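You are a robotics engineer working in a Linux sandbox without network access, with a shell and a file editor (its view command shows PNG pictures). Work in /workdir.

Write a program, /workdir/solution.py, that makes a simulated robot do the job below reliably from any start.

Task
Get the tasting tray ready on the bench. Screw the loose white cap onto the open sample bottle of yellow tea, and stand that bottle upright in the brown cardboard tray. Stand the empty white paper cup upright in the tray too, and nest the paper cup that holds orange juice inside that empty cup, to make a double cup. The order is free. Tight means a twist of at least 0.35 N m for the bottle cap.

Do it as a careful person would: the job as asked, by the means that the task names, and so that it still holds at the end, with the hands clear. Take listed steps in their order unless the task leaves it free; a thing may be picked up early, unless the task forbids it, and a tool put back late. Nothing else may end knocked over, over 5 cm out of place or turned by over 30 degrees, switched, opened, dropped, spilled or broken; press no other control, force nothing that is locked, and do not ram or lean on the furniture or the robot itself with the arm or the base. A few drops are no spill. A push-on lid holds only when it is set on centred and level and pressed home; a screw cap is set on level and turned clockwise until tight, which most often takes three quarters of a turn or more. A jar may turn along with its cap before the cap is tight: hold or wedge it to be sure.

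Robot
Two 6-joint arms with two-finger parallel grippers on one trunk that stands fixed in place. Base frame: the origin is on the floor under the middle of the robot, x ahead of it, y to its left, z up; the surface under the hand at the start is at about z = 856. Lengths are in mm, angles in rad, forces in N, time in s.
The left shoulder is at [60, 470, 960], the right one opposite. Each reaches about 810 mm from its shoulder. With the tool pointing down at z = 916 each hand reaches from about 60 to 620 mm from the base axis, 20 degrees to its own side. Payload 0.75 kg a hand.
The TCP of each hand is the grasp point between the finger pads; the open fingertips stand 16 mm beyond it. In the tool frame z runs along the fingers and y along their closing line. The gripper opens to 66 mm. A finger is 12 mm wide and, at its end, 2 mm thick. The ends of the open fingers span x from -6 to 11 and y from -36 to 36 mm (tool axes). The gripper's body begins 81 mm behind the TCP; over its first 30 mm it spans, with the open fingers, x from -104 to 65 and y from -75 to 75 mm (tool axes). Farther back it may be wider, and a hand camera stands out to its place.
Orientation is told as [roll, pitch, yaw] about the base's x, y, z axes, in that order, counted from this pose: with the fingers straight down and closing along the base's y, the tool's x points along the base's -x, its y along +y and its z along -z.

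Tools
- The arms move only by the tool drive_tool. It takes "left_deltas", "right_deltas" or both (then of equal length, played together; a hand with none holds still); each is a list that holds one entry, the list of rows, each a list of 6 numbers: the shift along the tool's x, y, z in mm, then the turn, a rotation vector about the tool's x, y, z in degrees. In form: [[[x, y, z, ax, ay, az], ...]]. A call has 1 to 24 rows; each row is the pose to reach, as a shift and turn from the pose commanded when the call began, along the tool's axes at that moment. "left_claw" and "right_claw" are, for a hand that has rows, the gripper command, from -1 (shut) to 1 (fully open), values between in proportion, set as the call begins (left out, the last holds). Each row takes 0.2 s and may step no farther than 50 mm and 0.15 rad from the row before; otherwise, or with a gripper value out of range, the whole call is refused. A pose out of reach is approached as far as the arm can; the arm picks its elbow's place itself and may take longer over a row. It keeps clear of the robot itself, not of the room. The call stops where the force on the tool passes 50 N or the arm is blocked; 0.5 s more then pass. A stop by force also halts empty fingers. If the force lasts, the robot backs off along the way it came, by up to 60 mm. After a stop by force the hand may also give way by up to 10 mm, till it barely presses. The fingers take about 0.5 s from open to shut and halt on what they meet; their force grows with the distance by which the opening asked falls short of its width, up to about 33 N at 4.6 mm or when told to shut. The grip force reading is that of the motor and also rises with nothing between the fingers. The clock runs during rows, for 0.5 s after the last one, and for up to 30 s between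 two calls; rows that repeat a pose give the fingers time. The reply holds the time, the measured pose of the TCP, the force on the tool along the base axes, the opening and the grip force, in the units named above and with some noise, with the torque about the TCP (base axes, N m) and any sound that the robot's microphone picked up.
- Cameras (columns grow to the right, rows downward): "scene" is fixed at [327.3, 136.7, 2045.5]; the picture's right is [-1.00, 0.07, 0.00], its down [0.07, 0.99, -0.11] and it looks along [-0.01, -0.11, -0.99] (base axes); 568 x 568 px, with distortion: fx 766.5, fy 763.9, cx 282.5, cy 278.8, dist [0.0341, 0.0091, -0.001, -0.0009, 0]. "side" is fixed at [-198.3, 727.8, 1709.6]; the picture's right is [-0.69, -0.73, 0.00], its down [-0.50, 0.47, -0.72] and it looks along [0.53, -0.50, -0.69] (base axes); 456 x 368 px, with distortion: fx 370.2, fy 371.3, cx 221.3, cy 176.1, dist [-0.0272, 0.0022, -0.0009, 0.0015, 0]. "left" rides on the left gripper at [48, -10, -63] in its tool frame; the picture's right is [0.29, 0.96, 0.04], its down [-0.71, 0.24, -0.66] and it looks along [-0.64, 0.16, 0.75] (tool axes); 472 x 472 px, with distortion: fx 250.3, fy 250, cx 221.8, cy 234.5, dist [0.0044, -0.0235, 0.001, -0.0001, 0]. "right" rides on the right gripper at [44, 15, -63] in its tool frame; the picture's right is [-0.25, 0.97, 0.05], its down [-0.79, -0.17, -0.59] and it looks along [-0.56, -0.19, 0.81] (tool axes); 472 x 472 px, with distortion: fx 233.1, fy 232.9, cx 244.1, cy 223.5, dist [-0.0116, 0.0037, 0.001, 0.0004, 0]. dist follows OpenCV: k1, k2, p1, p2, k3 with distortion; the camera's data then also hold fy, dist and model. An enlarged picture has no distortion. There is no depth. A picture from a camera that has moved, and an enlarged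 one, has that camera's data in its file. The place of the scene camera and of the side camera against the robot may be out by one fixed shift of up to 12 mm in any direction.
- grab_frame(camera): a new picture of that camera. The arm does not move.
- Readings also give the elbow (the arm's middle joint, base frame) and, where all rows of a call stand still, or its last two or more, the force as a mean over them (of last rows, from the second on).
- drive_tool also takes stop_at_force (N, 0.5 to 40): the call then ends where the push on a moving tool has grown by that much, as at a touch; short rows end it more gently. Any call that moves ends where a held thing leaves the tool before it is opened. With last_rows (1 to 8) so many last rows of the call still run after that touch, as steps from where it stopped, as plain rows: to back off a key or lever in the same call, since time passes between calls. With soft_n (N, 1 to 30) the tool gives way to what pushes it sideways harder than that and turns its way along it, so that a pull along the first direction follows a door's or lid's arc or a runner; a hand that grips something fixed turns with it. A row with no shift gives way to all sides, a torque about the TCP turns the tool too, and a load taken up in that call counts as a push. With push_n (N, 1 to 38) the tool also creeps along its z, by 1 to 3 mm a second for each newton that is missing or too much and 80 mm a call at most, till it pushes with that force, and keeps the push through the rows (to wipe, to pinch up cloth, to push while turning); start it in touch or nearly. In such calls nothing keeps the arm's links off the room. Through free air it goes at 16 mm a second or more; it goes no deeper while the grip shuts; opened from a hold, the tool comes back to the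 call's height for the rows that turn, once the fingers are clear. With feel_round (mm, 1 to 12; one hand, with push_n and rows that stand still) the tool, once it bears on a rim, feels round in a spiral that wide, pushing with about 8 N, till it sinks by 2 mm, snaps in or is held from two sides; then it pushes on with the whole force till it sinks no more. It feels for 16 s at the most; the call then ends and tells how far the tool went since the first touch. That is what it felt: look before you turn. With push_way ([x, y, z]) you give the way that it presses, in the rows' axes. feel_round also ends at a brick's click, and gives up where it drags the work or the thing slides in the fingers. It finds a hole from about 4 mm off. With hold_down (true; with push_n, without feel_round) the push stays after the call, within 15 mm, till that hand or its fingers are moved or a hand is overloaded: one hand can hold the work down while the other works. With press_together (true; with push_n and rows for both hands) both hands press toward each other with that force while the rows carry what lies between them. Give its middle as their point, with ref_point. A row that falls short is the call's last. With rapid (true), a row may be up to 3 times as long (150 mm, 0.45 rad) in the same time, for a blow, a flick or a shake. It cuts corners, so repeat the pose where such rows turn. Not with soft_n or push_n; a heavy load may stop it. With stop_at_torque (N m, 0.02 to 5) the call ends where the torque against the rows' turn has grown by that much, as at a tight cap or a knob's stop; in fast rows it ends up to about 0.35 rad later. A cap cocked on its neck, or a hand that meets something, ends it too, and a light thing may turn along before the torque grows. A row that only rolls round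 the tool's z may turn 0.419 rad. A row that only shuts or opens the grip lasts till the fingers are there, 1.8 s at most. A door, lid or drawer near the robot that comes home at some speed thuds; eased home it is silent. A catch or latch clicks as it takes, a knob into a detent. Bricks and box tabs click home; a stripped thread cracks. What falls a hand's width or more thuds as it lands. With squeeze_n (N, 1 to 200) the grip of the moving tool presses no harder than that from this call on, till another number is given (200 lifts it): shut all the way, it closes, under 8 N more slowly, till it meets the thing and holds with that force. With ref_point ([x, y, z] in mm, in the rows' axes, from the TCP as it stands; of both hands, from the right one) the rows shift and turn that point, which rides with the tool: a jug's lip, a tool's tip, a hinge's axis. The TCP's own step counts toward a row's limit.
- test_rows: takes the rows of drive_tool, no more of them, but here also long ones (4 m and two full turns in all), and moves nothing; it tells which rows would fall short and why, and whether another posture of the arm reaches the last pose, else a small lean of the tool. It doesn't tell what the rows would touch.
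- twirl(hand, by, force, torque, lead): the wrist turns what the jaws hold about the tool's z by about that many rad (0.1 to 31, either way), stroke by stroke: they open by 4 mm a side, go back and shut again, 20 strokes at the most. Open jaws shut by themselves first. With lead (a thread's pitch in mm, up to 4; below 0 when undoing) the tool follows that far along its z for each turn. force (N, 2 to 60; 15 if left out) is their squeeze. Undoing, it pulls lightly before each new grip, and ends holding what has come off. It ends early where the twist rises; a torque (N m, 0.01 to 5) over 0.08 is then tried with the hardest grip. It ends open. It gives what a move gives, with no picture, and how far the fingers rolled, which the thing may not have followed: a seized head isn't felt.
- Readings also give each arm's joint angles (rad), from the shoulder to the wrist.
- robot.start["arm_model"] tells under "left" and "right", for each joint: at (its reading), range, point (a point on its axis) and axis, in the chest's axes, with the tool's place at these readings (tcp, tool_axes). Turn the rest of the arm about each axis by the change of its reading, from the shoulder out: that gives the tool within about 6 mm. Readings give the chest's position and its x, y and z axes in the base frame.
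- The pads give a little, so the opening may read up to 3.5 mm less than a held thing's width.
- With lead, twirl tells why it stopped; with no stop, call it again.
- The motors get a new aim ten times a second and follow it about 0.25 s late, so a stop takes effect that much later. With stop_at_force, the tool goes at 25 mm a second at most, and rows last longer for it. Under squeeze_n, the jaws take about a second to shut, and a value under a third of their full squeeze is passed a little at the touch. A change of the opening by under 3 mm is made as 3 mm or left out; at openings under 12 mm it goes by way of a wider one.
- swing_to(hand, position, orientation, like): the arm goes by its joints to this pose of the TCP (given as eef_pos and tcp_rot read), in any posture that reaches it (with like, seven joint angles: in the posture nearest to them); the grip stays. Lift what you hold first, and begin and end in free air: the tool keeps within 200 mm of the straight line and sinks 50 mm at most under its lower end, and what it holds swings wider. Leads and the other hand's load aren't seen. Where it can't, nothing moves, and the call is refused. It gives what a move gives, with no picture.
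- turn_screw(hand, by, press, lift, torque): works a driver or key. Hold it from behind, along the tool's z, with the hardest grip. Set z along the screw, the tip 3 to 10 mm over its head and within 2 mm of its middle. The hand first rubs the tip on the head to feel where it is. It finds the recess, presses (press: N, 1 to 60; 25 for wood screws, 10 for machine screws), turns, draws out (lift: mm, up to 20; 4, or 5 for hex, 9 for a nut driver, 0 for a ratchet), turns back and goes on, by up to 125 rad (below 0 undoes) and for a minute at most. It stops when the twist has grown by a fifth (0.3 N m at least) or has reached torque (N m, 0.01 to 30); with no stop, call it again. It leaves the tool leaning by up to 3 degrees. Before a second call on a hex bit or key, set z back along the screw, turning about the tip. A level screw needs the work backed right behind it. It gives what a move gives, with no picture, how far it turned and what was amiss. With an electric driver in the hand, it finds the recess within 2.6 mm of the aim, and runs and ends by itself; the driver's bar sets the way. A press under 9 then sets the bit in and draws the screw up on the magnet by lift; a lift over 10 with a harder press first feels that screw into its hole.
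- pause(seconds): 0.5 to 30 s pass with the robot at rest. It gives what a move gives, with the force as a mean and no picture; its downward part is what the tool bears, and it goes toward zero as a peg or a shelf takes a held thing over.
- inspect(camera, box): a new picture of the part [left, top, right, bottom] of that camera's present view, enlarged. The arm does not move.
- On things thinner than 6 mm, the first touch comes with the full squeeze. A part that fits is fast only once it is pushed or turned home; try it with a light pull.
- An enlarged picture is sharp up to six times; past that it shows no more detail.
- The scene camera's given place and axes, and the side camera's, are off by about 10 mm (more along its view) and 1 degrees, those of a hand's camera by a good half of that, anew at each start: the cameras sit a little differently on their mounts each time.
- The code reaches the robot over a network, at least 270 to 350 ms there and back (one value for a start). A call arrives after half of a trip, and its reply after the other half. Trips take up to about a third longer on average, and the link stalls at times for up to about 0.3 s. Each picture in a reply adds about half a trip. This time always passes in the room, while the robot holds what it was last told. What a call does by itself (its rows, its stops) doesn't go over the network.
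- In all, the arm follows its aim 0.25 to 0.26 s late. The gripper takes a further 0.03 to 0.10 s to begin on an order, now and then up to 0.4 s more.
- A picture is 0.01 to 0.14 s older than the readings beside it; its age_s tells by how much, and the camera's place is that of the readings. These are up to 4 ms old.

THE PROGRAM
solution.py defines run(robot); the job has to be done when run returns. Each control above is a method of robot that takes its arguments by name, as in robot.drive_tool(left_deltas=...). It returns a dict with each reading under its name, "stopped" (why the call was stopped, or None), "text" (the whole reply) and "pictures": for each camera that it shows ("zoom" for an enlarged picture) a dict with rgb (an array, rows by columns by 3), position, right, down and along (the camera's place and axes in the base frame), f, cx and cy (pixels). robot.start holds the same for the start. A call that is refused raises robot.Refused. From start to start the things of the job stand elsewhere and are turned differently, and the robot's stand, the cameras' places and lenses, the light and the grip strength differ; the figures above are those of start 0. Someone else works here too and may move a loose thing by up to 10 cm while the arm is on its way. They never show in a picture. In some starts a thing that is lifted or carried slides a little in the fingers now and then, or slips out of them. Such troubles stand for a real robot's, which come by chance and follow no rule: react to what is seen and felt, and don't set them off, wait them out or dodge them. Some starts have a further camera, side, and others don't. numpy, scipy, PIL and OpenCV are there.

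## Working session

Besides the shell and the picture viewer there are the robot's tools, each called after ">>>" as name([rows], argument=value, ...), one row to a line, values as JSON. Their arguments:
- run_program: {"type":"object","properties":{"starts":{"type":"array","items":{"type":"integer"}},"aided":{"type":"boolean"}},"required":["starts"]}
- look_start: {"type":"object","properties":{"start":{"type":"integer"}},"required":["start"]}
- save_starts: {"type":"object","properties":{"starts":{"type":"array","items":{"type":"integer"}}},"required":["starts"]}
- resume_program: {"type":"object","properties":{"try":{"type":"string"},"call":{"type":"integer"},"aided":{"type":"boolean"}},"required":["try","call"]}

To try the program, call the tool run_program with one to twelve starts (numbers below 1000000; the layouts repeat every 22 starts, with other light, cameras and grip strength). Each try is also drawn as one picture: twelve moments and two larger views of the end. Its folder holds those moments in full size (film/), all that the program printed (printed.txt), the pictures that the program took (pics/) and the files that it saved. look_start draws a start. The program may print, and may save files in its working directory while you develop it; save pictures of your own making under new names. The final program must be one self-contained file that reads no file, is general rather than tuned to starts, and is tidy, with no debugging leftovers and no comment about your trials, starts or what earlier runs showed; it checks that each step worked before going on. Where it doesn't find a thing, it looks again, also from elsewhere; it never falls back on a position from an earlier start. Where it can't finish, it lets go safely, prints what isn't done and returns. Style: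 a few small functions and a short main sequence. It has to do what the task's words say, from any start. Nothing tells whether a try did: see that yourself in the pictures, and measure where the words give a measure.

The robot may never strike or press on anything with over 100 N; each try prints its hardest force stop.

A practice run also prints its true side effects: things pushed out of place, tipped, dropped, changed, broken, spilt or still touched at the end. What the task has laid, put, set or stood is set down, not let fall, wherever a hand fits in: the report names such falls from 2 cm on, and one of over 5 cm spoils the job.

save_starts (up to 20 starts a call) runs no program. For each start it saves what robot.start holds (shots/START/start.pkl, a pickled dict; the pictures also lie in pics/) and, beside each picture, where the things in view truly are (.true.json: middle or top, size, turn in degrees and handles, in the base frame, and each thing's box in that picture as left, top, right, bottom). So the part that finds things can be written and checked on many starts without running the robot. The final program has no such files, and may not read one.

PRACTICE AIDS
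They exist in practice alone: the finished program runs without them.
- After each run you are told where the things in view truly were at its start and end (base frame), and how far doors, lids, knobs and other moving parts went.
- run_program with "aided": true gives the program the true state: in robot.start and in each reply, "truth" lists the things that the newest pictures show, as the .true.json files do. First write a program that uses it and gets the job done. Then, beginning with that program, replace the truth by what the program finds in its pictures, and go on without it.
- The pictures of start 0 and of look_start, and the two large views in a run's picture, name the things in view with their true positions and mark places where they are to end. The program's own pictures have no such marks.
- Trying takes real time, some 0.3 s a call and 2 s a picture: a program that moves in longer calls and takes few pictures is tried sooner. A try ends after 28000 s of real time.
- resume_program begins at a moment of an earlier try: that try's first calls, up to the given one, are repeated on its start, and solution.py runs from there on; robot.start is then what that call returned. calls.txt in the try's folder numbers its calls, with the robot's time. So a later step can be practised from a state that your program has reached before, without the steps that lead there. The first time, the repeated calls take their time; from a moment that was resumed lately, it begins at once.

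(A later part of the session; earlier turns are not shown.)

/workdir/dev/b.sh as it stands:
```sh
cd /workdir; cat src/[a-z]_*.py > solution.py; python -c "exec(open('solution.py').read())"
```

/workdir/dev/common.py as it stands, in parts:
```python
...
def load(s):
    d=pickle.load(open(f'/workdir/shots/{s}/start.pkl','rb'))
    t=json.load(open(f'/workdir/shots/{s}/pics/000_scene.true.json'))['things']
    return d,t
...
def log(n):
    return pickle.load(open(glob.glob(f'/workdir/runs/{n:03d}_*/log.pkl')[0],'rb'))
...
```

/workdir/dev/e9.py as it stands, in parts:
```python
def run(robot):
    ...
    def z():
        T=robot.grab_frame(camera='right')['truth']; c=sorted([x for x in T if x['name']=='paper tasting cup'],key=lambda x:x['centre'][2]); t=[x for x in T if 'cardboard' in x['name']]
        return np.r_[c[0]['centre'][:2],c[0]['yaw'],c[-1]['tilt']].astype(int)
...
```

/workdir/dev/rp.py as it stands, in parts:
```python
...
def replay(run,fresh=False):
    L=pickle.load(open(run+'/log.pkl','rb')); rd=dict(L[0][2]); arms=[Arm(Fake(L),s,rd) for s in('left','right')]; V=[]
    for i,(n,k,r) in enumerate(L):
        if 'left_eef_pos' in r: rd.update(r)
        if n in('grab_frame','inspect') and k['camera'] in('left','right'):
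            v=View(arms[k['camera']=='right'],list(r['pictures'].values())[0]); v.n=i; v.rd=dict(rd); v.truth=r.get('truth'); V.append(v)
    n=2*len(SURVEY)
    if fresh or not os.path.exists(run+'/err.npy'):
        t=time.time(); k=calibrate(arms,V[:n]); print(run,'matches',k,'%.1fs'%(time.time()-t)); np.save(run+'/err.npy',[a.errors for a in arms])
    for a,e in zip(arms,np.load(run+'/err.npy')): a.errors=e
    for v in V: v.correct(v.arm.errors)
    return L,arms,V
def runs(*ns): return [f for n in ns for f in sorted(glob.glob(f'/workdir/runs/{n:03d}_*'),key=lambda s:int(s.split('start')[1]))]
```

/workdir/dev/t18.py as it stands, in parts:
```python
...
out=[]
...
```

```bash
cd /workdir/dev; python - <<'E'
from rp import *
try:
    import mujoco; print('mujoco')
except Exception as e: print(e)
for run in runs(19,21):
    L=pickle.load(open(run+'/log.pkl','rb')); w=66; out=[]; last=None
    for i,(n,k,r) in enumerate(L):
        w=r.get('right_grip_width',w)
        c=sorted([x for x in r.get('truth') or [] if x['name']=='paper tasting cup'],key=lambda x:x['centre'][2])
        if len(c)==2 and np.linalg.norm(np.subtract(c[0]['centre'],c[1]['centre']))<45:
            s=(tuple(int(v) for v in c[0]['centre'][:2]),int(c[0]['yaw']),int(c[1]['yaw']),int(c[1]['centre'][2]-c[0]['centre'][2]),c[1]['tilt'],[int(v) for v in c[1]['size']])
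            if s!=last and len(out)<4: out.append(f'w{w:.0f} {s}')
            last=s
    print(run[-7:],' '.join(out).replace(', ',','))
print({k:v for k,v in c[0].items()} if c else '')
E
```

```text
mujoco
_start1 w48 ((405,12),136,23,38,1,[59,58,66]) w48 ((404,11),136,23,29,1,[59,58,66]) w48 ((404,11),135,23,29,1,[59,58,66]) w66 ((404,11),135,24,25,0,[59,58,66])
_start3 w45 ((415,12),-26,-75,38,2,[59,58,66]) w45 ((414,12),-25,-75,31,2,[59,58,66]) w66 ((403,-5),131,77,24,1,[59,58,66]) w66 ((403,-5),131,77,25,0,[59,58,66])
_start9 w46 ((511,-70),83,157,43,1,[59,58,66]) w46 ((511,-70),83,157,33,1,[59,58,66]) w66 ((511,-71),83,157,25,0,[59,58,66])
start12 w50 ((375,-11),-140,-59,41,2,[59,58,66]) w50 ((375,-11),-140,-59,34,2,[59,58,66]) w66 ((368,-14),-123,-44,25,0,[59,58,66]) w66 ((367,-14),-122,-43,24,0,[59,58,66])
start22 w51 ((479,25),49,47,42,11,[59,58,66]) w50 ((478,23),48,47,41,10,[59,58,66]) w50 ((475,22),48,47,30,11,[59,58,66]) w50 ((475,22),47,47,30,12,[59,58,66])
start24 w40 ((496,-50),88,-65,35,5,[59,58,66]) w66 ((489,-56),-143,69,25,0,[59,58,66]) w66 ((487,-55),-144,68,25,0,[59,58,66])
start26 w44 ((374,39),63,-81,43,1,[59,58,66]) w44 ((374,39),63,-81,33,1,[59,58,66]) w44 ((374,39),63,-81,32,1,[59,58,66]) w66 ((375,37),65,-80,25,0,[59,58,66])
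start27 w41 ((371,14),94,106,37,1,[59,58,66]) w41 ((371,13),94,106,30,1,[59,58,66]) w66 ((370,12),95,107,26,0,[59,58,66])
start35 
start38 w45 ((473,17),159,13,38,3,[59,58,66]) w45 ((473,17),159,13,32,3,[59,58,66]) w66 ((470,21),161,14,24,2,[59,58,66]) w66 ((458,7),-157,56,25,3,[59,58,66])
start41 w45 ((465,-151),-89,66,40,1,[59,58,66]) w45 ((464,-151),-89,66,33,1,[59,58,66]) w66 ((470,-141),160,-44,23,3,[59,58,66]) w66 ((479,-161),-144,11,25,13,[59,58,66])
start43 w47 ((406,68),110,-76,44,4,[59,58,66]) w47 ((405,68),110,-76,42,5,[59,58,66]) w47 ((405,68),110,-76,36,5,[59,58,66]) w47 ((404,66),110,-76,35,4,[59,58,66])
{'name': 'paper tasting cup', 'centre': [410.0, 60.0, 894.0], 'size': [59.0, 58.0, 66.0], 'yaw': 112.0, 'tilt': 0, 'foot_top_z': [861.0, 927.0]}
```

```bash
cd /workdir/dev && cat > toy.py <<'E'
import mujoco, numpy as np, itertools, sys
from scipy.spatial.transform import Rotation as Ro
def cup(name,z,mass,N,t=.003,yaw=0,xy=(0,0),tilt=(0,0),juice=0):
    r0,r1,H=.021,.029,.066; a=np.arctan((r1-r0)/H); g=f'<geom type="cylinder" size="{r0} .002" pos="0 0 .002" mass="{mass*.2}"/>'
    for k in range(N):
        th=2*np.pi*k/N; q=(Ro.from_euler('z',th)*Ro.from_euler('y',a)).as_quat(); r=(r0+r1)/2-t/2
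        g+=f'<geom type="box" size="{t/2} {r*np.tan(np.pi/N)*1.05} {H/2-.0005}" pos="{r*np.cos(th)} {r*np.sin(th)} {H/2+.0005}" quat="{q[3]} {q[0]} {q[1]} {q[2]}" mass="{mass*.8/N}"/>'
    if juice: g+=f'<geom type="cylinder" size=".021 .018" pos="0 0 .022" mass="{juice}" contype="0" conaffinity="0"/>'
    return f'<body name="{name}" pos="{xy[0]} {xy[1]} {z}" euler="{tilt[0]} {tilt[1]} {yaw}"><freejoint/>{g}</body>'
def trial(drop,rng,cone='elliptic',imp=10,noslip=0,tc=.005,N=12,mu=.6,m=.004,seat=.0255,T=2.,dt=.002,off=.0003):
    x=f'''<mujoco><option timestep="{dt}" integrator="implicitfast" cone="{cone}" impratio="{imp}" noslip_iterations="{noslip}"/><default><geom solref="{tc} 1" solimp=".95 .99 .001" friction="{mu}"/></default><worldbody><geom type="box" size="1 1 .1" pos="0 0 -.1"/>
    {cup('o',0,m,N)}{cup('i',seat+drop,m,N,yaw=rng.uniform(0,360),xy=rng.normal(0,off,2)*min(1,drop/.004),tilt=rng.normal(0,.5,2)*min(1,drop/.004),juice=.055)}</worldbody></mujoco>'''
    M=mujoco.MjModel.from_xml_string(x); d=mujoco.MjData(M); mujoco.mj_step(M,d,int(T/dt))
    return np.linalg.norm(d.qpos[:2])*1e3,(d.qpos[9]-d.qpos[2])*1e3
if __name__=='__main__':
    print(mujoco.__version__); rng=np.random.default_rng(0)
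    for (cone,imp),ns,tc in itertools.product((('elliptic',10),('pyramidal',1)),(0,3),(.004,.01)):
        r=np.array([trial(.009,rng,cone,imp,ns,tc) for _ in range(6)]); print(cone,ns,tc,r[:,0].round(),r[:,1].round(),flush=True)
E
time timeout 500 python toy.py
```

```text
3.10.0
elliptic 0 0.004 [0. 1. 0. 0. 0. 0.] [33. 29. 31. 29. 33. 33.]
elliptic 0 0.01 [0. 0. 0. 1. 0. 0.] [31. 31. 29. 30. 32. 30.]
elliptic 3 0.004 [1. 0. 0. 0. 0. 0.] [29. 29. 33. 29. 33. 32.]
elliptic 3 0.01 [0. 0. 0. 1. 0. 0.] [30. 32. 32. 31. 32. 31.]
pyramidal 0 0.004 [0. 0. 0. 0. 0. 1.] [33. 31. 31. 33. 30. 29.]
pyramidal 0 0.01 [0. 0. 0. 0. 0. 1.] [28. 29. 28. 32. 28. 28.]
pyramidal 3 0.004 [1. 2. 1. 2. 1. 1.] [29. 32. 28. 32. 33. 29.]
pyramidal 3 0.01 [2. 2. 2. 4. 1. 1.] [32. 29. 30. 29. 33. 29.]
real	0m2.931s
user	0m3.082s
sys	0m0.040s
```

```bash
cd /workdir && sh dev/b.sh && wc -l src/*.py solution.py && cat src/a_head.py
```

```text
  304 src/a_head.py
  146 src/b_see.py
  127 src/c_plan.py
  279 src/d_job.py
   46 src/z_dev.py
  902 solution.py
 1804 total
"""Get the tasting tray ready: cap the sample bottle, stand it in the tray, and double the cups there.

The hands first look around and calibrate their joints and cameras from those pictures.
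All places below are in that calibrated frame, in mm.
"""
from dataclasses import dataclass, replace
from itertools import combinations, product

import cv2
import numpy as np
from scipy.optimize import least_squares
from scipy.spatial.transform import Rotation

UP = np.array([0.0, 0.0, 1.0])
LEVEL = 1 - UP
STILL = [[0] * 6]
FINGERS_DOWN = np.diag([-1.0, 1.0, -1.0])
JOINTS = [0, 1, 3, 4, 5, 6]  # the readings that belong to real joints
ARM_LENGTH, HAND_LENGTH = 606.0, 200.0  # shoulder to wrist, wrist to TCP
ROUGH_BENCH = 860.0
# Likely size of an arm's errors: joint zeros (deg), camera shift (mm), camera turn (deg).
ERROR_SIZE = np.array([1, .4, .5, 2.5, 1.5, 2, 6, 4, 6, .35, .35, .01])
# Where the left hand looks around (the right one mirrors it): x, y, height, lean, tilt, yaw.
SURVEY = [(290, 340, 290, 0, 0, -20), (390, 340, 250, 10, 20, 15), (450, 260, 230, 0, 0, -55),
          (440, 160, 230, -10, 25, -25), (350, 140, 260, 0, 5, 0), (290, 150, 220, 15, 40, -15),
          (270, 240, 230, -10, 15, 25), (350, 270, 230, 0, 45, -45), (340, 230, 270, 10, -10, -35),
          (300, 320, 220, -15, 15, -70), (260, 370, 260, 0, 30, -25)]


class Unfinished(Exception):
    """A step could not be done."""


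def require(condition, trouble):
    if not condition:
        raise Unfinished(trouble)


def excess(value, limit, scale):
    return (np.maximum(value - limit, 0) / scale) ** 2


def unit(v):
    return v / np.linalg.norm(v, axis=-1, keepdims=True)


def turn(degrees):
    return Rotation.from_rotvec(degrees, degrees=True).as_matrix()


def attitude(lean, tilt, yaw):
    """Tool axes for fingers that point `tilt` degrees from straight down, towards `yaw`."""
    return Rotation.from_euler("xyz", [lean, -tilt, yaw], degrees=True).as_matrix() @ FINGERS_DOWN


class View:
    """A picture of a hand camera, with the camera's place and axes."""

    def __init__(self, arm, picture):
        self.arm, self.rgb, self.joints = arm, picture["rgb"], arm.joint_lines()
        self.lens = np.array([[picture["f"], 0, picture["cx"]],
                              [0, picture.get("fy", picture["f"]), picture["cy"]], [0, 0, 1]])
        self.dist = np.array(picture.get("dist", np.zeros(5)), float)
        self.read = (np.array(picture["position"]), np.array([picture[k] for k in ("right", "down", "along")]).T)
        self.tool_axes = arm.reading()[1]
        self.correct(arm.errors)

    def correct(self, errors):
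        place = self.read[0] + self.tool_axes @ errors[6:9]
        axes = turn(self.tool_axes @ errors[9:]) @ self.read[1]
        self.place, self.axes = corrected(place, axes, self.joints, errors)

    def rays(self, pixels):
        flat = cv2.undistortPoints(pixels.reshape(-1, 1, 2), self.lens, self.dist)[:, 0]
        return unit(np.c_[flat, np.ones(len(flat))])

    def pixels(self, points):
        q = ((points - self.place) @ self.axes).astype(np.float32)
        depth = np.maximum(q[..., 2], 1e-3)
        x, y = np.clip(q[..., 0] / depth, -9, 9), np.clip(q[..., 1] / depth, -9, 9)
        k1, k2, p1, p2, k3 = self.dist.tolist()
        r = np.minimum(x * x + y * y, 2.0)
        gain = 1 + r * (k1 + r * (k2 + r * k3)) + 2 * (p1 * y + p2 * x)
        flat = np.stack([x * gain + p2 * r, y * gain + p1 * r], -1)
        return flat * np.float32(self.lens.diagonal()[:2]) + np.float32(self.lens[:2, 2])


def corrected(place, axes, joints, errors):
    """Where a pose on the hand truly is, given the errors of the joints' zeros."""
    spins = turn(joints[1] * errors[:6, None])
    for point, spin in zip(joints[0][::-1], spins[::-1]):
        place, axes = spin @ (place - point) + point, spin @ axes
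    return place, axes


class Arm:
    """One arm, moved by its calibrated pose. Both arms share the newest readings."""

    def __init__(self, robot, side, readings):
        self.robot, self.side, self.readings = robot, side, readings
        self.model = robot.start["arm_model"][side]
        self.shoulder = self.joint_lines()[0][1]
        self.sign = np.sign(self.shoulder[1])
        self.errors = np.zeros(len(ERROR_SIZE))
        self.pull = np.zeros(6)  # where each motor stands in its joint's play, from -1 to 1
        self.load, self.taken_with = None, None  # what the hand carries, and the tool axes that it was taken with

    def __getitem__(self, name):
        return np.array(self.readings[f"{self.side}_{name}"])

    def reading(self):
        return self["eef_pos"], Rotation.from_euler("xyz", self["tcp_rot"]).as_matrix() @ FINGERS_DOWN

    def pose(self):
        return corrected(*self.reading(), self.joint_lines(), self.errors)

    def joint_lines(self):
        """A point on each joint's axis, and that axis, from the shoulder out."""
        spin, shift, points, axes = np.eye(3), np.array(self.readings["chest position"]), [], []
        for j in JOINTS:
            points.append(spin @ self.model["point"][j] + shift)
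            axes.append(unit(spin @ self.model["axis"][j]))
            more = turn(axes[-1] * np.degrees(self["joint angles"][j] - self.model["at"][j]))
            spin, shift = more @ spin, more @ (shift - points[-1]) + points[-1]
        return np.array(points), np.array(axes)

    def facing(self, place, tilt, swivel=0):
        """Tool axes for fingers that point `tilt` degrees from straight down, `swivel` degrees off the arm's line."""
        out = place - self.shoulder
        return attitude(0, tilt, np.degrees(np.arctan2(out[1], out[0])) + swivel)

    def strain(self, place, axes, bend=1):
        """Above 0 where a pose stretches the arm far, or doesn't bend the wrist down (1) or up (-1)."""
        out = place - HAND_LENGTH * axes[:, 2] - self.shoulder
        stretch = np.linalg.norm(out)
        dip = np.arccos(min(stretch / ARM_LENGTH, 1)) - np.arcsin(out[2] / stretch)
        under_forearm = -np.cos(dip) * UP - np.sin(dip) * unit(out * LEVEL)
        return excess(stretch, 545, 12) + excess(0.25, bend * under_forearm @ axes[:, 2], 0.06)

    def call(self, tool, **args):
        try:
            reply = getattr(self.robot, tool)(**args)
        except self.robot.Refused as refusal:
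            raise Unfinished(f"the {self.side} arm refused a move ({refusal})") from refusal
        self.readings.update(reply)
        return reply

    def effects(self):
        """How each joint shifts (mm) and turns (deg) the tool, per rad."""
        points, lines = self.joint_lines()
        return np.c_[np.cross(lines, self["eef_pos"] - points), np.degrees(lines)].T

    def in_joints(self, step):
        return np.linalg.lstsq(self.effects(), step, rcond=0.003)[0]

    def play(self):
        """Half of the turn that each joint has to be told before it reverses. The shoulder's grows with the reach."""
        reach = np.linalg.norm((self.joint_lines()[0][4] - self.shoulder) * LEVEL)
        return np.array([4, 10 + 0.072 * reach, 12, 3, 7, 4]) / 2000

    def step_to(self, place, axes):
        here, now = self.pose()
        return np.r_[place - here, Rotation.from_matrix(axes @ now.T).as_rotvec(degrees=True)]

    def rows(self, step, pace):
        """Rows that take up the joints' play and ease along a straight step, at about `pace` mm a row."""
        count = int(np.ceil(max(np.linalg.norm(step[:3]) / pace, np.linalg.norm(step[3:]) / 5.5, 2)))
        along = np.arange(1, min(count, 24) + 1)[:, None] / min(count, 24)
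        turns = self.in_joints(step)
        take_up = self.effects() @ ((np.sign(turns) - self.pull) * self.play() * (np.abs(turns) > 0.001))
        steps = take_up + step * along ** 2 * (3 - 2 * along) * min(1, 24 / count)
        return (steps.reshape(-1, 3) @ self.reading()[1]).reshape(-1, 6)

    def drive(self, rows, claw=None, **options):
        options[f"{self.side}_deltas"] = [np.asarray(rows, float).tolist()]
        if claw is not None:
            options[f"{self.side}_claw"] = float(claw)
        before, told = self["joint angles"], (np.reshape(rows[-1], (2, 3)) @ self.reading()[1].T).ravel()
        reply = self.call("drive_tool", **options)
        turned, told = (self["joint angles"] - before)[JOINTS], self.in_joints(told)
        self.pull = np.where(np.abs(turned) > 0.0025, np.sign(told), np.clip(self.pull + told / self.play(), -1, 1))
        return reply

    def move(self, place, axes, pace=25):
        for _ in range(4):
            rows = self.rows(self.step_to(place, axes), pace)
            stopped = self.drive(rows)["stopped"]
            require(not stopped, f"the {self.side} hand was held up ({stopped})")
            if len(rows) < 24:
                break
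        require(np.linalg.norm(self.pose()[0] - place) < 45, f"the {self.side} hand could not reach its goal")

    def nudge(self, place, axes, slack=(0.8, 0.8, 1.5)):
        """Take up what the soft joints have left of a move. The shoulder sticks most, so the wrist leans instead."""
        for _ in range(6):
            step = self.step_to(place, axes)
            if (np.abs(step[:3]) < slack).all():
                break
            step[np.abs(step) < np.r_[np.multiply(slack, 0.5), 1, 1, 1]] = 0
            effects, weights = np.delete(self.effects(), 1, 1), np.repeat([1, 0.3], 3)
            self.drive(self.rows(effects @ np.linalg.lstsq(effects * weights[:, None], step * weights, rcond=0.01)[0], 3))

    def approach(self, place, axes, stops, way=-UP, slack=(0.8, 0.8, 1.5)):
        """Ease the last stretch along `way`, getting back on the line at `stops` mm before the end."""
        for short in stops:
            self.move(place - short * way, axes, 6)
            self.nudge(place - way * ((place - self.pose()[0]) @ way), axes, (1.5, 1.5, 3))
        self.move(place, axes, 3)
        self.nudge(place, axes, slack)

    def lift(self, height):
        place, axes = self.pose()
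        self.move(place + height * UP, axes, 8)

    def roll(self, to, pace=23, **options):
        """Turn the hand about its own axis till the last joint reads `to` degrees; less is clockwise."""
        by = np.degrees(self["joint angles"][-1]) - to
        count = min(24, int(abs(by) / pace) + 1)
        return self.drive(np.linspace(0, [0, 0, 0, 0, 0, by], count + 1)[1:], **options)

    def swing(self, place, axes):
        """Go by the joints, for ways on which the wrist passes through straight."""
        like = self["joint angles"] * [1, 1, 1, 1, 0, 0, 0]
        angles = Rotation.from_matrix(axes @ FINGERS_DOWN).as_euler("xyz")
        self.call("swing_to", hand=self.side, position=place.tolist(), orientation=angles.tolist(), like=like.tolist())

    def holds(self, thing):
        return thing.widths[0] < self["grip_width"] < thing.widths[1]

    def check_grip(self, thing):
        require(self.holds(thing), f"the {thing.name} is not in the {self.side} hand")

    def grip(self, thing):
        self.drive(STILL * 4, -1, squeeze_n=thing.squeeze)
        self.check_grip(thing)

    def release(self):
        self.drive(STILL, 1)
        self.load = None

    def look(self):
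        return View(self, self.robot.grab_frame(camera=self.side)["pictures"][self.side])


def survey(arms, outward=0):
    """Look at the bench from many poses with both hands."""
    views = []
    for x, y, height, lean, tilt, yaw in SURVEY:
        rows = [arm.rows(arm.step_to(np.array([x, (y + outward) * arm.sign, ROUGH_BENCH + height]),
                                     attitude(lean * arm.sign, tilt, yaw * arm.sign)), 28) for arm in arms]
        count = min(24, max(map(len, rows)) + 1)
        arms[0].call("drive_tool", **{f"{arm.side}_deltas": [np.pad(r, ((0, count - len(r)), (0, 0)), "edge").tolist()]
                                      for arm, r in zip(arms, rows)})
        views += [arm.look() for arm in arms]
    return views


def match_features(views):
    """For each feature seen in two views: the views' numbers, its number in the first, and both rays in camera axes."""
    sift = cv2.SIFT_create(1500, contrastThreshold=0.02, enable_precise_upscale=True)
    spots, looks, pairs, rays = [], [], [], []
    for view in views:
        keys, codes = sift.detectAndCompute(cv2.cvtColor(view.rgb, cv2.COLOR_RGB2GRAY), None)
        spots.append(np.array([key.pt for key in keys]))
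        looks.append(np.sqrt(codes / codes.sum(1, keepdims=True)))
    for i, j in combinations(range(len(views)), 2):
        unlike = 1 - looks[i] @ looks[j].T
        best, two = unlike.argmin(1), np.partition(unlike, 1, axis=1)
        good = (unlike.argmin(0)[best] == np.arange(len(best))) & (two[:, 0] < 0.6 * two[:, 1])
        good &= np.linalg.norm(spots[i] - spots[j][best], axis=1) > 4  # the fingers never move in the picture
        if good.any():
            pairs += [(i, j, feature) for feature in np.flatnonzero(good)]
            rays.append(np.stack([views[i].rays(spots[i][good]), views[j].rays(spots[j][best[good]])], 1))
    return np.array(pairs), np.vstack(rays)


def calibrate(arms, views):
    """Find the errors of both arms that make all rays to the same feature meet. Returns how many matches agree."""
    pairs, rays = match_features(views)

    def misses(guess, pooled):
        for arm, errors in zip(arms, guess.reshape(2, -1)):
            arm.errors = errors * ERROR_SIZE
        for view in views:
            view.correct(view.arm.errors)
        places = np.array([view.place for view in views])
        first, second = np.einsum("nkij,nkj->kni", np.array([view.axes for view in views])[pairs[:, :2]], rays)
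        base = places[pairs[:, 0]] - places[pairs[:, 1]]
        apart, sweep = np.cross(second, first), np.cross(base, second)
        group = pairs[:, 2] * len(views) + pairs[:, 0] if pooled else np.arange(len(pairs))
        nearness = np.bincount(group, (apart * sweep).sum(1))[group] / np.bincount(group, (sweep ** 2).sum(1))[group]
        return unit(first + np.clip(nearness, 0, 0.01)[:, None] * base) - second

    def costs(guess, scale, pooled):
        miss = misses(guess, pooled) / scale
        size = (miss ** 2).sum(1, keepdims=True) + 1e-12
        return np.r_[(miss * np.sqrt(np.log1p(size) / size)).ravel(), guess]

    guess = np.zeros(2 * len(ERROR_SIZE))
    for scale, pooled in ((0.05, False), (0.012, False), (0.003, False), (0.005, True), (0.002, True)):
        near = np.linalg.norm(misses(guess, pooled), axis=1) < 5 * scale
        pairs, rays = pairs[near], rays[near]
        guess = least_squares(costs, guess, args=(scale, pooled), max_nfev=8).x
    return np.sum(np.linalg.norm(misses(guess, True), axis=1) < 0.003)
```

```bash
cd /workdir && cat src/b_see.py src/c_plan.py
```

```text
@dataclass(frozen=True)
class Thing:
    """A round thing. It is seen by a level circle `mark` above its foot."""
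    name: str
    height: float
    radius: float
    mark: float
    edges: tuple  # (radius, weight); where `power` is 1, a weight above 0 means brighter outside
    power: int
    sure: float  # the least vote for its circle
    hold: float  # the height at which it is gripped
    ahead: float  # how far beyond the TCP the fingers grip it
    widths: tuple  # the least and the greatest opening of a hand that holds it
    squeeze: float


TRAY_FLOOR, TRAY_RIM, NESTED = 4.5, 56.0, 25.0
CAP = Thing("cap", 16.3, 20, 16.3, ((19.05, -1.0),), 1, 0.6, 10, 9, (35, 43), 26)
BOTTLE = Thing("bottle", 146, 29, 133.3, ((19.9, -0.6), (16.8, 0.6)), 1, 0.36, 83, 0, (48, 61), 26)
CAPPED = replace(BOTTLE, name="capped bottle", height=150, mark=150, edges=((19.05, 1.0),), power=2, sure=0.4)
EMPTY = Thing("empty cup", 66.5, 29.5, 66.5, ((29.0, 1.0),), 2, 0.38, 55, 0, (34, 61), 5.5)
JUICE = replace(EMPTY, name="juice cup", hold=61)  # the fingertips must end over the outer cup's rim
DOUBLE = replace(EMPTY, name="double cup", height=EMPTY.height + NESTED, mark=EMPTY.mark + NESTED)
WORK_MIDDLE, WORK_REACH = np.array([420.0, 0.0, 0.0]), (230, 470)


def level_grid(middle, reach, step):
    x, y = (np.arange(-r, r + step / 2, step) for r in np.broadcast_to(reach, 2))
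    return np.stack(np.meshgrid(x, y, 0, indexing="ij"), -1)[:, :, 0] + middle


def flatten(view, grid):
    """The view's colours at the grid's points, the bench's grey being 1, and where they can be seen."""
    bright = view.rgb[::4, ::4].reshape(-1, 3)
    grey = np.median(bright[bright.min(1) > 0.6 * np.percentile(bright.min(1), 80)], axis=0)
    colours = cv2.remap(view.rgb.astype(np.float32), view.pixels(grid), None, cv2.INTER_CUBIC) / np.float32(grey)
    clear = cv2.erode(((view.rgb / grey).max(2) > 0.42).astype(np.uint8), np.ones((5, 5)), borderValue=0)
    return colours, cv2.remap(clear, view.pixels(grid), None, cv2.INTER_NEAREST).astype(np.float32)


def edge_field(view, grid):
    """The ways in which the whiteness rises, as complex numbers of a length up to 1, and where they can be seen."""
    colours, seen = flatten(view, grid)
    dx, dy = np.gradient(cv2.GaussianBlur(colours.min(2), (0, 0), 0.8))
    slope = (dx + 1j * dy) * seen
    grain = 2.5 * np.median(np.abs(slope[seen > 0])) if seen.any() else 1
    return slope / np.hypot(np.abs(slope), grain + 1e-4), seen


def circle_votes(views, thing, grid):
    """For each point of a level grid, how well the views show the thing's circle round it, from 0 to 1."""
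    step = grid[1, 0, 0] - grid[0, 0, 0]
    out = level_grid(0, step * np.ceil((thing.edges[0][0] + 4) / step), step) @ [1, 1j, 0]
    bands = [np.exp(-0.5 * ((np.abs(out) - radius) / max(0.6 * step, 0.5)) ** 2) for radius, _ in thing.edges]
    pattern = sum(w * band / band.sum() for band, (_, w) in zip(bands, thing.edges)) * np.exp(1j * thing.power * np.angle(out))
    fields, sight = 0, 0
    for view in views:
        field, seen = edge_field(view, grid)
        ray = view.place - grid
        weight = np.float32(np.clip(ray[..., 2] / np.linalg.norm(ray, axis=2) ** 2 * 300, 0, 1) ** 2)
        fields, sight = fields + weight * field ** thing.power, sight + weight * seen

    def gather(image, kernel):
        return cv2.filter2D(np.float32(image), -1, np.float32(kernel), borderType=cv2.BORDER_CONSTANT)

    votes = gather(fields.real, pattern.real) + gather(fields.imag, pattern.imag)
    return votes / np.maximum(gather(sight, bands[0] / bands[0].sum()), 0.6 + 0.04 * len(views))


def best_circle(views, thing, middle, reach, step, rises=(0,)):
    """The middle of the best circle near `middle`, at one of the given rises above it, and its vote."""
    found = []
    for rise in rises:
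        grid = level_grid(middle + rise * UP, np.add(reach, thing.edges[0][0] + 3), step)
        votes = circle_votes(views, thing, grid)
        votes[(np.abs(grid - middle)[..., :2] > reach).any(2)] = -1
        found.append((grid[np.unravel_index(votes.argmax(), votes.shape)], votes.max()))
    return max(found, key=lambda item: item[1])


def holds_juice(views, rim):
    """Whether the views into a cup show orange."""
    orange, sight = 0, 1e-6
    for view in views:
        colours, seen = flatten(view, level_grid(rim - 12 * UP, 14, 2))
        weight = seen * unit(view.place - rim)[2] ** 4
        orange += (weight * (colours[..., 2] < 0.5 * colours[..., 0])).sum()
        sight += weight.sum()
    return orange / sight > 0.15


def find(bench, views, thing, middle, reach):
    """The foot of the thing, if it stands within `reach` of `middle`."""
    grid = bench.ground(level_grid(middle, np.add(reach, thing.radius + 3), 1.25)) + thing.mark * UP
    votes = circle_votes(views, thing, grid) * (np.abs(grid - middle)[..., :2] <= reach).all(2)
    for _ in range(3):
        peak = grid[np.unravel_index(votes.argmax(), votes.shape)]
        votes[np.linalg.norm(grid - peak, axis=2) < 30] = 0
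        mark, vote = best_circle(views, thing, peak, 3, 0.5)
        note("find", thing.name, mark, "vote %.2f" % vote, "views", len(views))
        if vote > thing.sure and (thing not in (EMPTY, JUICE, DOUBLE) or holds_juice(views, mark) != (thing is EMPTY)):
            return mark - thing.mark * UP
        if votes.max() < thing.sure / 2:
            break
    return None


def brownness(views, grid):
    """For each point on the bench, how brown most views show it, both there and at rim height above it."""
    browns = [np.zeros(grid.shape[:2])] * 2
    for view in views:
        colours, seen = map(np.array, zip(*(flatten(view, grid + rise * UP) for rise in (2, TRAY_RIM - 2))))
        red, green, blue = np.moveaxis(colours, -1, 0)
        brown = np.minimum(red - blue, 2.5 * (red - green)) / np.maximum(red, 0.1)
        browns.append(np.where(seen.all(0), brown.min(0), np.nan))
    return np.nanmedian(browns, axis=0)


def find_tray(views, level):
    """The tray's middle, its two level axes and its half sizes along them."""
    grid = level_grid(WORK_MIDDLE + level * UP, (320, 420), 2)
    brown = brownness(views, grid)
    mask = cv2.morphologyEx(np.uint8(brown > 0.5 * np.percentile(brown, 98)), cv2.MORPH_OPEN, np.ones((5, 5)))
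    _, pieces, figures, middles = cv2.connectedComponentsWithStats(mask)  # what stands in the tray cuts it up
    areas = np.r_[0, figures[1:, cv2.CC_STAT_AREA]]
    belongs = (areas > 450) & (np.linalg.norm(middles - middles[areas.argmax()], axis=1) < 100)
    require(belongs.any(), "the tray was not found")
    middle, size, yaw = cv2.minAreaRect(np.float32(grid[belongs[pieces], :2]))
    require(110 < min(size) and max(size) < 290, "the tray was not found")
    return np.r_[middle, level], turn(yaw * UP)[:, :2], np.divide(size, 2)


def find_front(views, level):
    """The bench's front edge, as the slope and offset of x over y."""
    grid = level_grid(np.array([290, 50, level]), (170, 300), 2)
    fields, seen = map(np.array, zip(*(edge_field(view, grid) for view in views)))
    strength = (fields ** 2).real.sum(0) / (seen.sum(0) + 2)
    x, y = grid[:, 0, 0], grid[0, :, 1]

    def vote(line):
        rows = np.searchsorted(x, np.polyval(line, y)).clip(0, len(x) - 1)
        return np.percentile(strength[rows, np.arange(len(y))], 35)

    return max(product(np.arange(-0.25, 0.25, 0.006), x), key=vote)


# The open hand in slices across the tool's z: z, least x, greatest x, half width along y.
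HAND_SLICES = [(16, -6, 6, 39), (-10, -11, 11, 46), (-35, -17, 17, 53), (-60, -21, 21, 58), (-60, 20, 58, 28),
               (-75, 20, 70, 28), (-81, -18, 18, 77), (-100, -104, 0, 28), (-140, -104, 30, 30), (-200, -30, 30, 35)]
HAND = np.array([(x, y, z) for z, low, high, half in HAND_SLICES
                 for x in np.linspace(low, high, 4) for y in np.linspace(-half, half, 7)])
SWIVELS = np.arange(-90, 91, 15)
STEADY_HEIGHT, STEADY_TILT, STEADY_RUN = 90.0, 83.0, 65.0  # how the right hand comes to the bottle's body


class Feet(dict):
    def __missing__(self, thing):
        raise Unfinished(f"the {thing.name} was not found")


class Bench:
    """Where everything was last seen, and the room that this leaves."""

    def __init__(self):
        self.level, self.front, self.tray, self.feet, self.tight = ROUGH_BENCH, None, None, Feet(), False

    def outside_tray(self, points):
        middle, axes, half = self.tray
        beyond = np.abs((points - middle) @ axes) - half
        return np.linalg.norm(np.maximum(beyond, 0), axis=-1) + np.minimum(beyond.max(-1), 0)

    def ground(self, points):
        """The points of the bench or the tray's floor under these points."""
        return points * LEVEL + (self.level + TRAY_FLOOR * (self.outside_tray(points) < 0))[..., None] * UP

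    def in_tray(self, thing):
        return thing in self.feet and self.outside_tray(self.feet[thing]) < -22

    def gap(self, points, *but):
        """How far the points keep from the tray's walls and from the things, `but` for some."""
        gaps = [np.maximum(np.abs(self.outside_tray(points)) - 3, points[..., 2] - self.level - TRAY_RIM - 5)]
        for thing, foot in self.feet.items():
            if thing not in but:
                off = points - foot
                gaps.append(np.maximum(np.hypot(off[..., 0], off[..., 1]) - thing.radius, off[..., 2] - thing.height))
        return np.min(gaps)

    def trouble(self, arm, place, axes, *but, bend=1):
        return arm.strain(place, axes, bend) + excess(14, self.gap(place + HAND @ axes.T, *but), 4)

    def free_spots(self, thing):
        """Places on the bench, in front of the left arm, where the thing has room to stand."""
        spots = level_grid(np.array([360, 150, self.level]), (140, 230), 10).reshape(-1, 3)
        room = np.minimum(spots[:, 0] - np.polyval(self.front, spots[:, 1]) - 8, self.outside_tray(spots))
        spots = [spot for spot in spots[room > thing.radius + 18] if self.gap(spot, thing, CAP) > thing.radius + 15]
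        require(spots, f"there is no room for the {thing.name}")
        return spots


def grip_place(thing, foot, axes):
    return foot + thing.hold * UP - thing.ahead * axes[:, 2]


def best_swivel(bench, arm, thing, foot, tilt, lift, *but):
    """The least trouble of gripping a thing at `foot` and lifting it, and the tool axes for that."""
    def trouble(swivel):
        axes = arm.facing(foot, tilt, swivel)
        place = grip_place(thing, foot, axes)
        return bench.trouble(arm, place, axes, thing, *but) + arm.strain(place + lift * UP, axes) + abs(swivel) / 90

    swivel = min(SWIVELS, key=trouble)
    return trouble(swivel), arm.facing(foot, tilt, swivel)


def plan_carry(bench, arm, thing, goal, lift, *but):
    """Tool axes for taking a thing and for setting it down, with one tilt, so that it stays upright."""
    plans = []
    for tilt in range(0, 61, 5):
        (first, take), (second, leave) = (best_swivel(bench, arm, thing, foot, tilt, lift, *skip)
                                          for foot, skip in ((bench.feet[thing], ()), (goal, but)))
        plans.append((first + second + abs(tilt - 15) / 30, take, leave, tilt))
    note("plan", thing.name, [(round(p[0], 1), p[3]) for p in sorted(plans, key=lambda p: p[0])[:1]])
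    return min(plans, key=lambda plan: plan[0])[1:3]


def plan_tray(bench, left, right):
    """Places in the tray for the cups and for the bottle: apart, and each as near its arm as may be."""
    spots = level_grid(bench.tray[0] + TRAY_FLOOR * UP, 90, 4).reshape(-1, 3)
    cups, bottles = (np.array([bench.feet[thing] for thing in things if bench.in_tray(thing)] or
                              spots[bench.outside_tray(spots) < -margin])
                     for things, margin in (((EMPTY, DOUBLE), 52), ((CAPPED,), 48)))
    far = [np.linalg.norm((places - arm.shoulder) * LEVEL, axis=1) for places, arm in ((cups, right), (bottles, left))]
    crowded = excess(90, np.linalg.norm(cups[:, None] - bottles, axis=2), 0.5)
    cost = excess(far[0], 520, 30)[:, None] + excess(far[1], 520, 30) + crowded
    i, j = np.unravel_index(cost.argmin(), cost.shape)
    return cups[i], bottles[j]


def plan_steady(bench, right, foot):
    """The least trouble of sliding the right hand round a bottle at `foot`, and the tool axes for that."""
    def trouble(axes):
        return max(bench.trouble(right, foot + STEADY_HEIGHT * UP - back * axes[:, 2], axes, BOTTLE, CAPPED, CAP, bend=-1)
                   for back in (0, STEADY_RUN / 2, STEADY_RUN))

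    choices = [(trouble(axes) + abs(swivel) / 40, axes)
               for swivel in (0, -15, -30) for axes in [right.facing(foot, STEADY_TILT, swivel)]]
    return min(choices, key=lambda choice: choice[0])


def plan_meeting(bench, left, right, bottle):
    """A place for the bottle where the right hand can hold it and the left one can turn its cap."""
    def trouble(spot):
        above = left.strain(spot + 200 * UP, FINGERS_DOWN)
        cap_in_way = CAP in bench.feet and np.linalg.norm(spot - bench.feet[CAP]) < 110
        way = np.linalg.norm(spot - bench.feet[bottle])
        return plan_steady(bench, right, spot)[0] + above + 0.7 * cap_in_way + way / 300 + 0.5 * (way > 0)

    spot = min(bench.free_spots(bottle) + [bench.feet[bottle]], key=trouble)
    note("meeting", spot, "%.1f" % trouble(spot))
    return spot


def plan_aside(bench, left, meeting):
    """A place for the cap, out of the bottle's way and easy to reach from straight above."""
    def trouble(spot):
        near = min(np.linalg.norm(spot - meeting), np.linalg.norm(spot - bench.feet[BOTTLE]) + 30)
        way = np.linalg.norm(spot - bench.feet[CAP])
        return (left.strain(spot + 200 * UP, FINGERS_DOWN) + excess(135, near, 10) +
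                excess(70, bench.outside_tray(spot), 10) + way / 300)

    return min(bench.free_spots(CAP), key=trouble)
```

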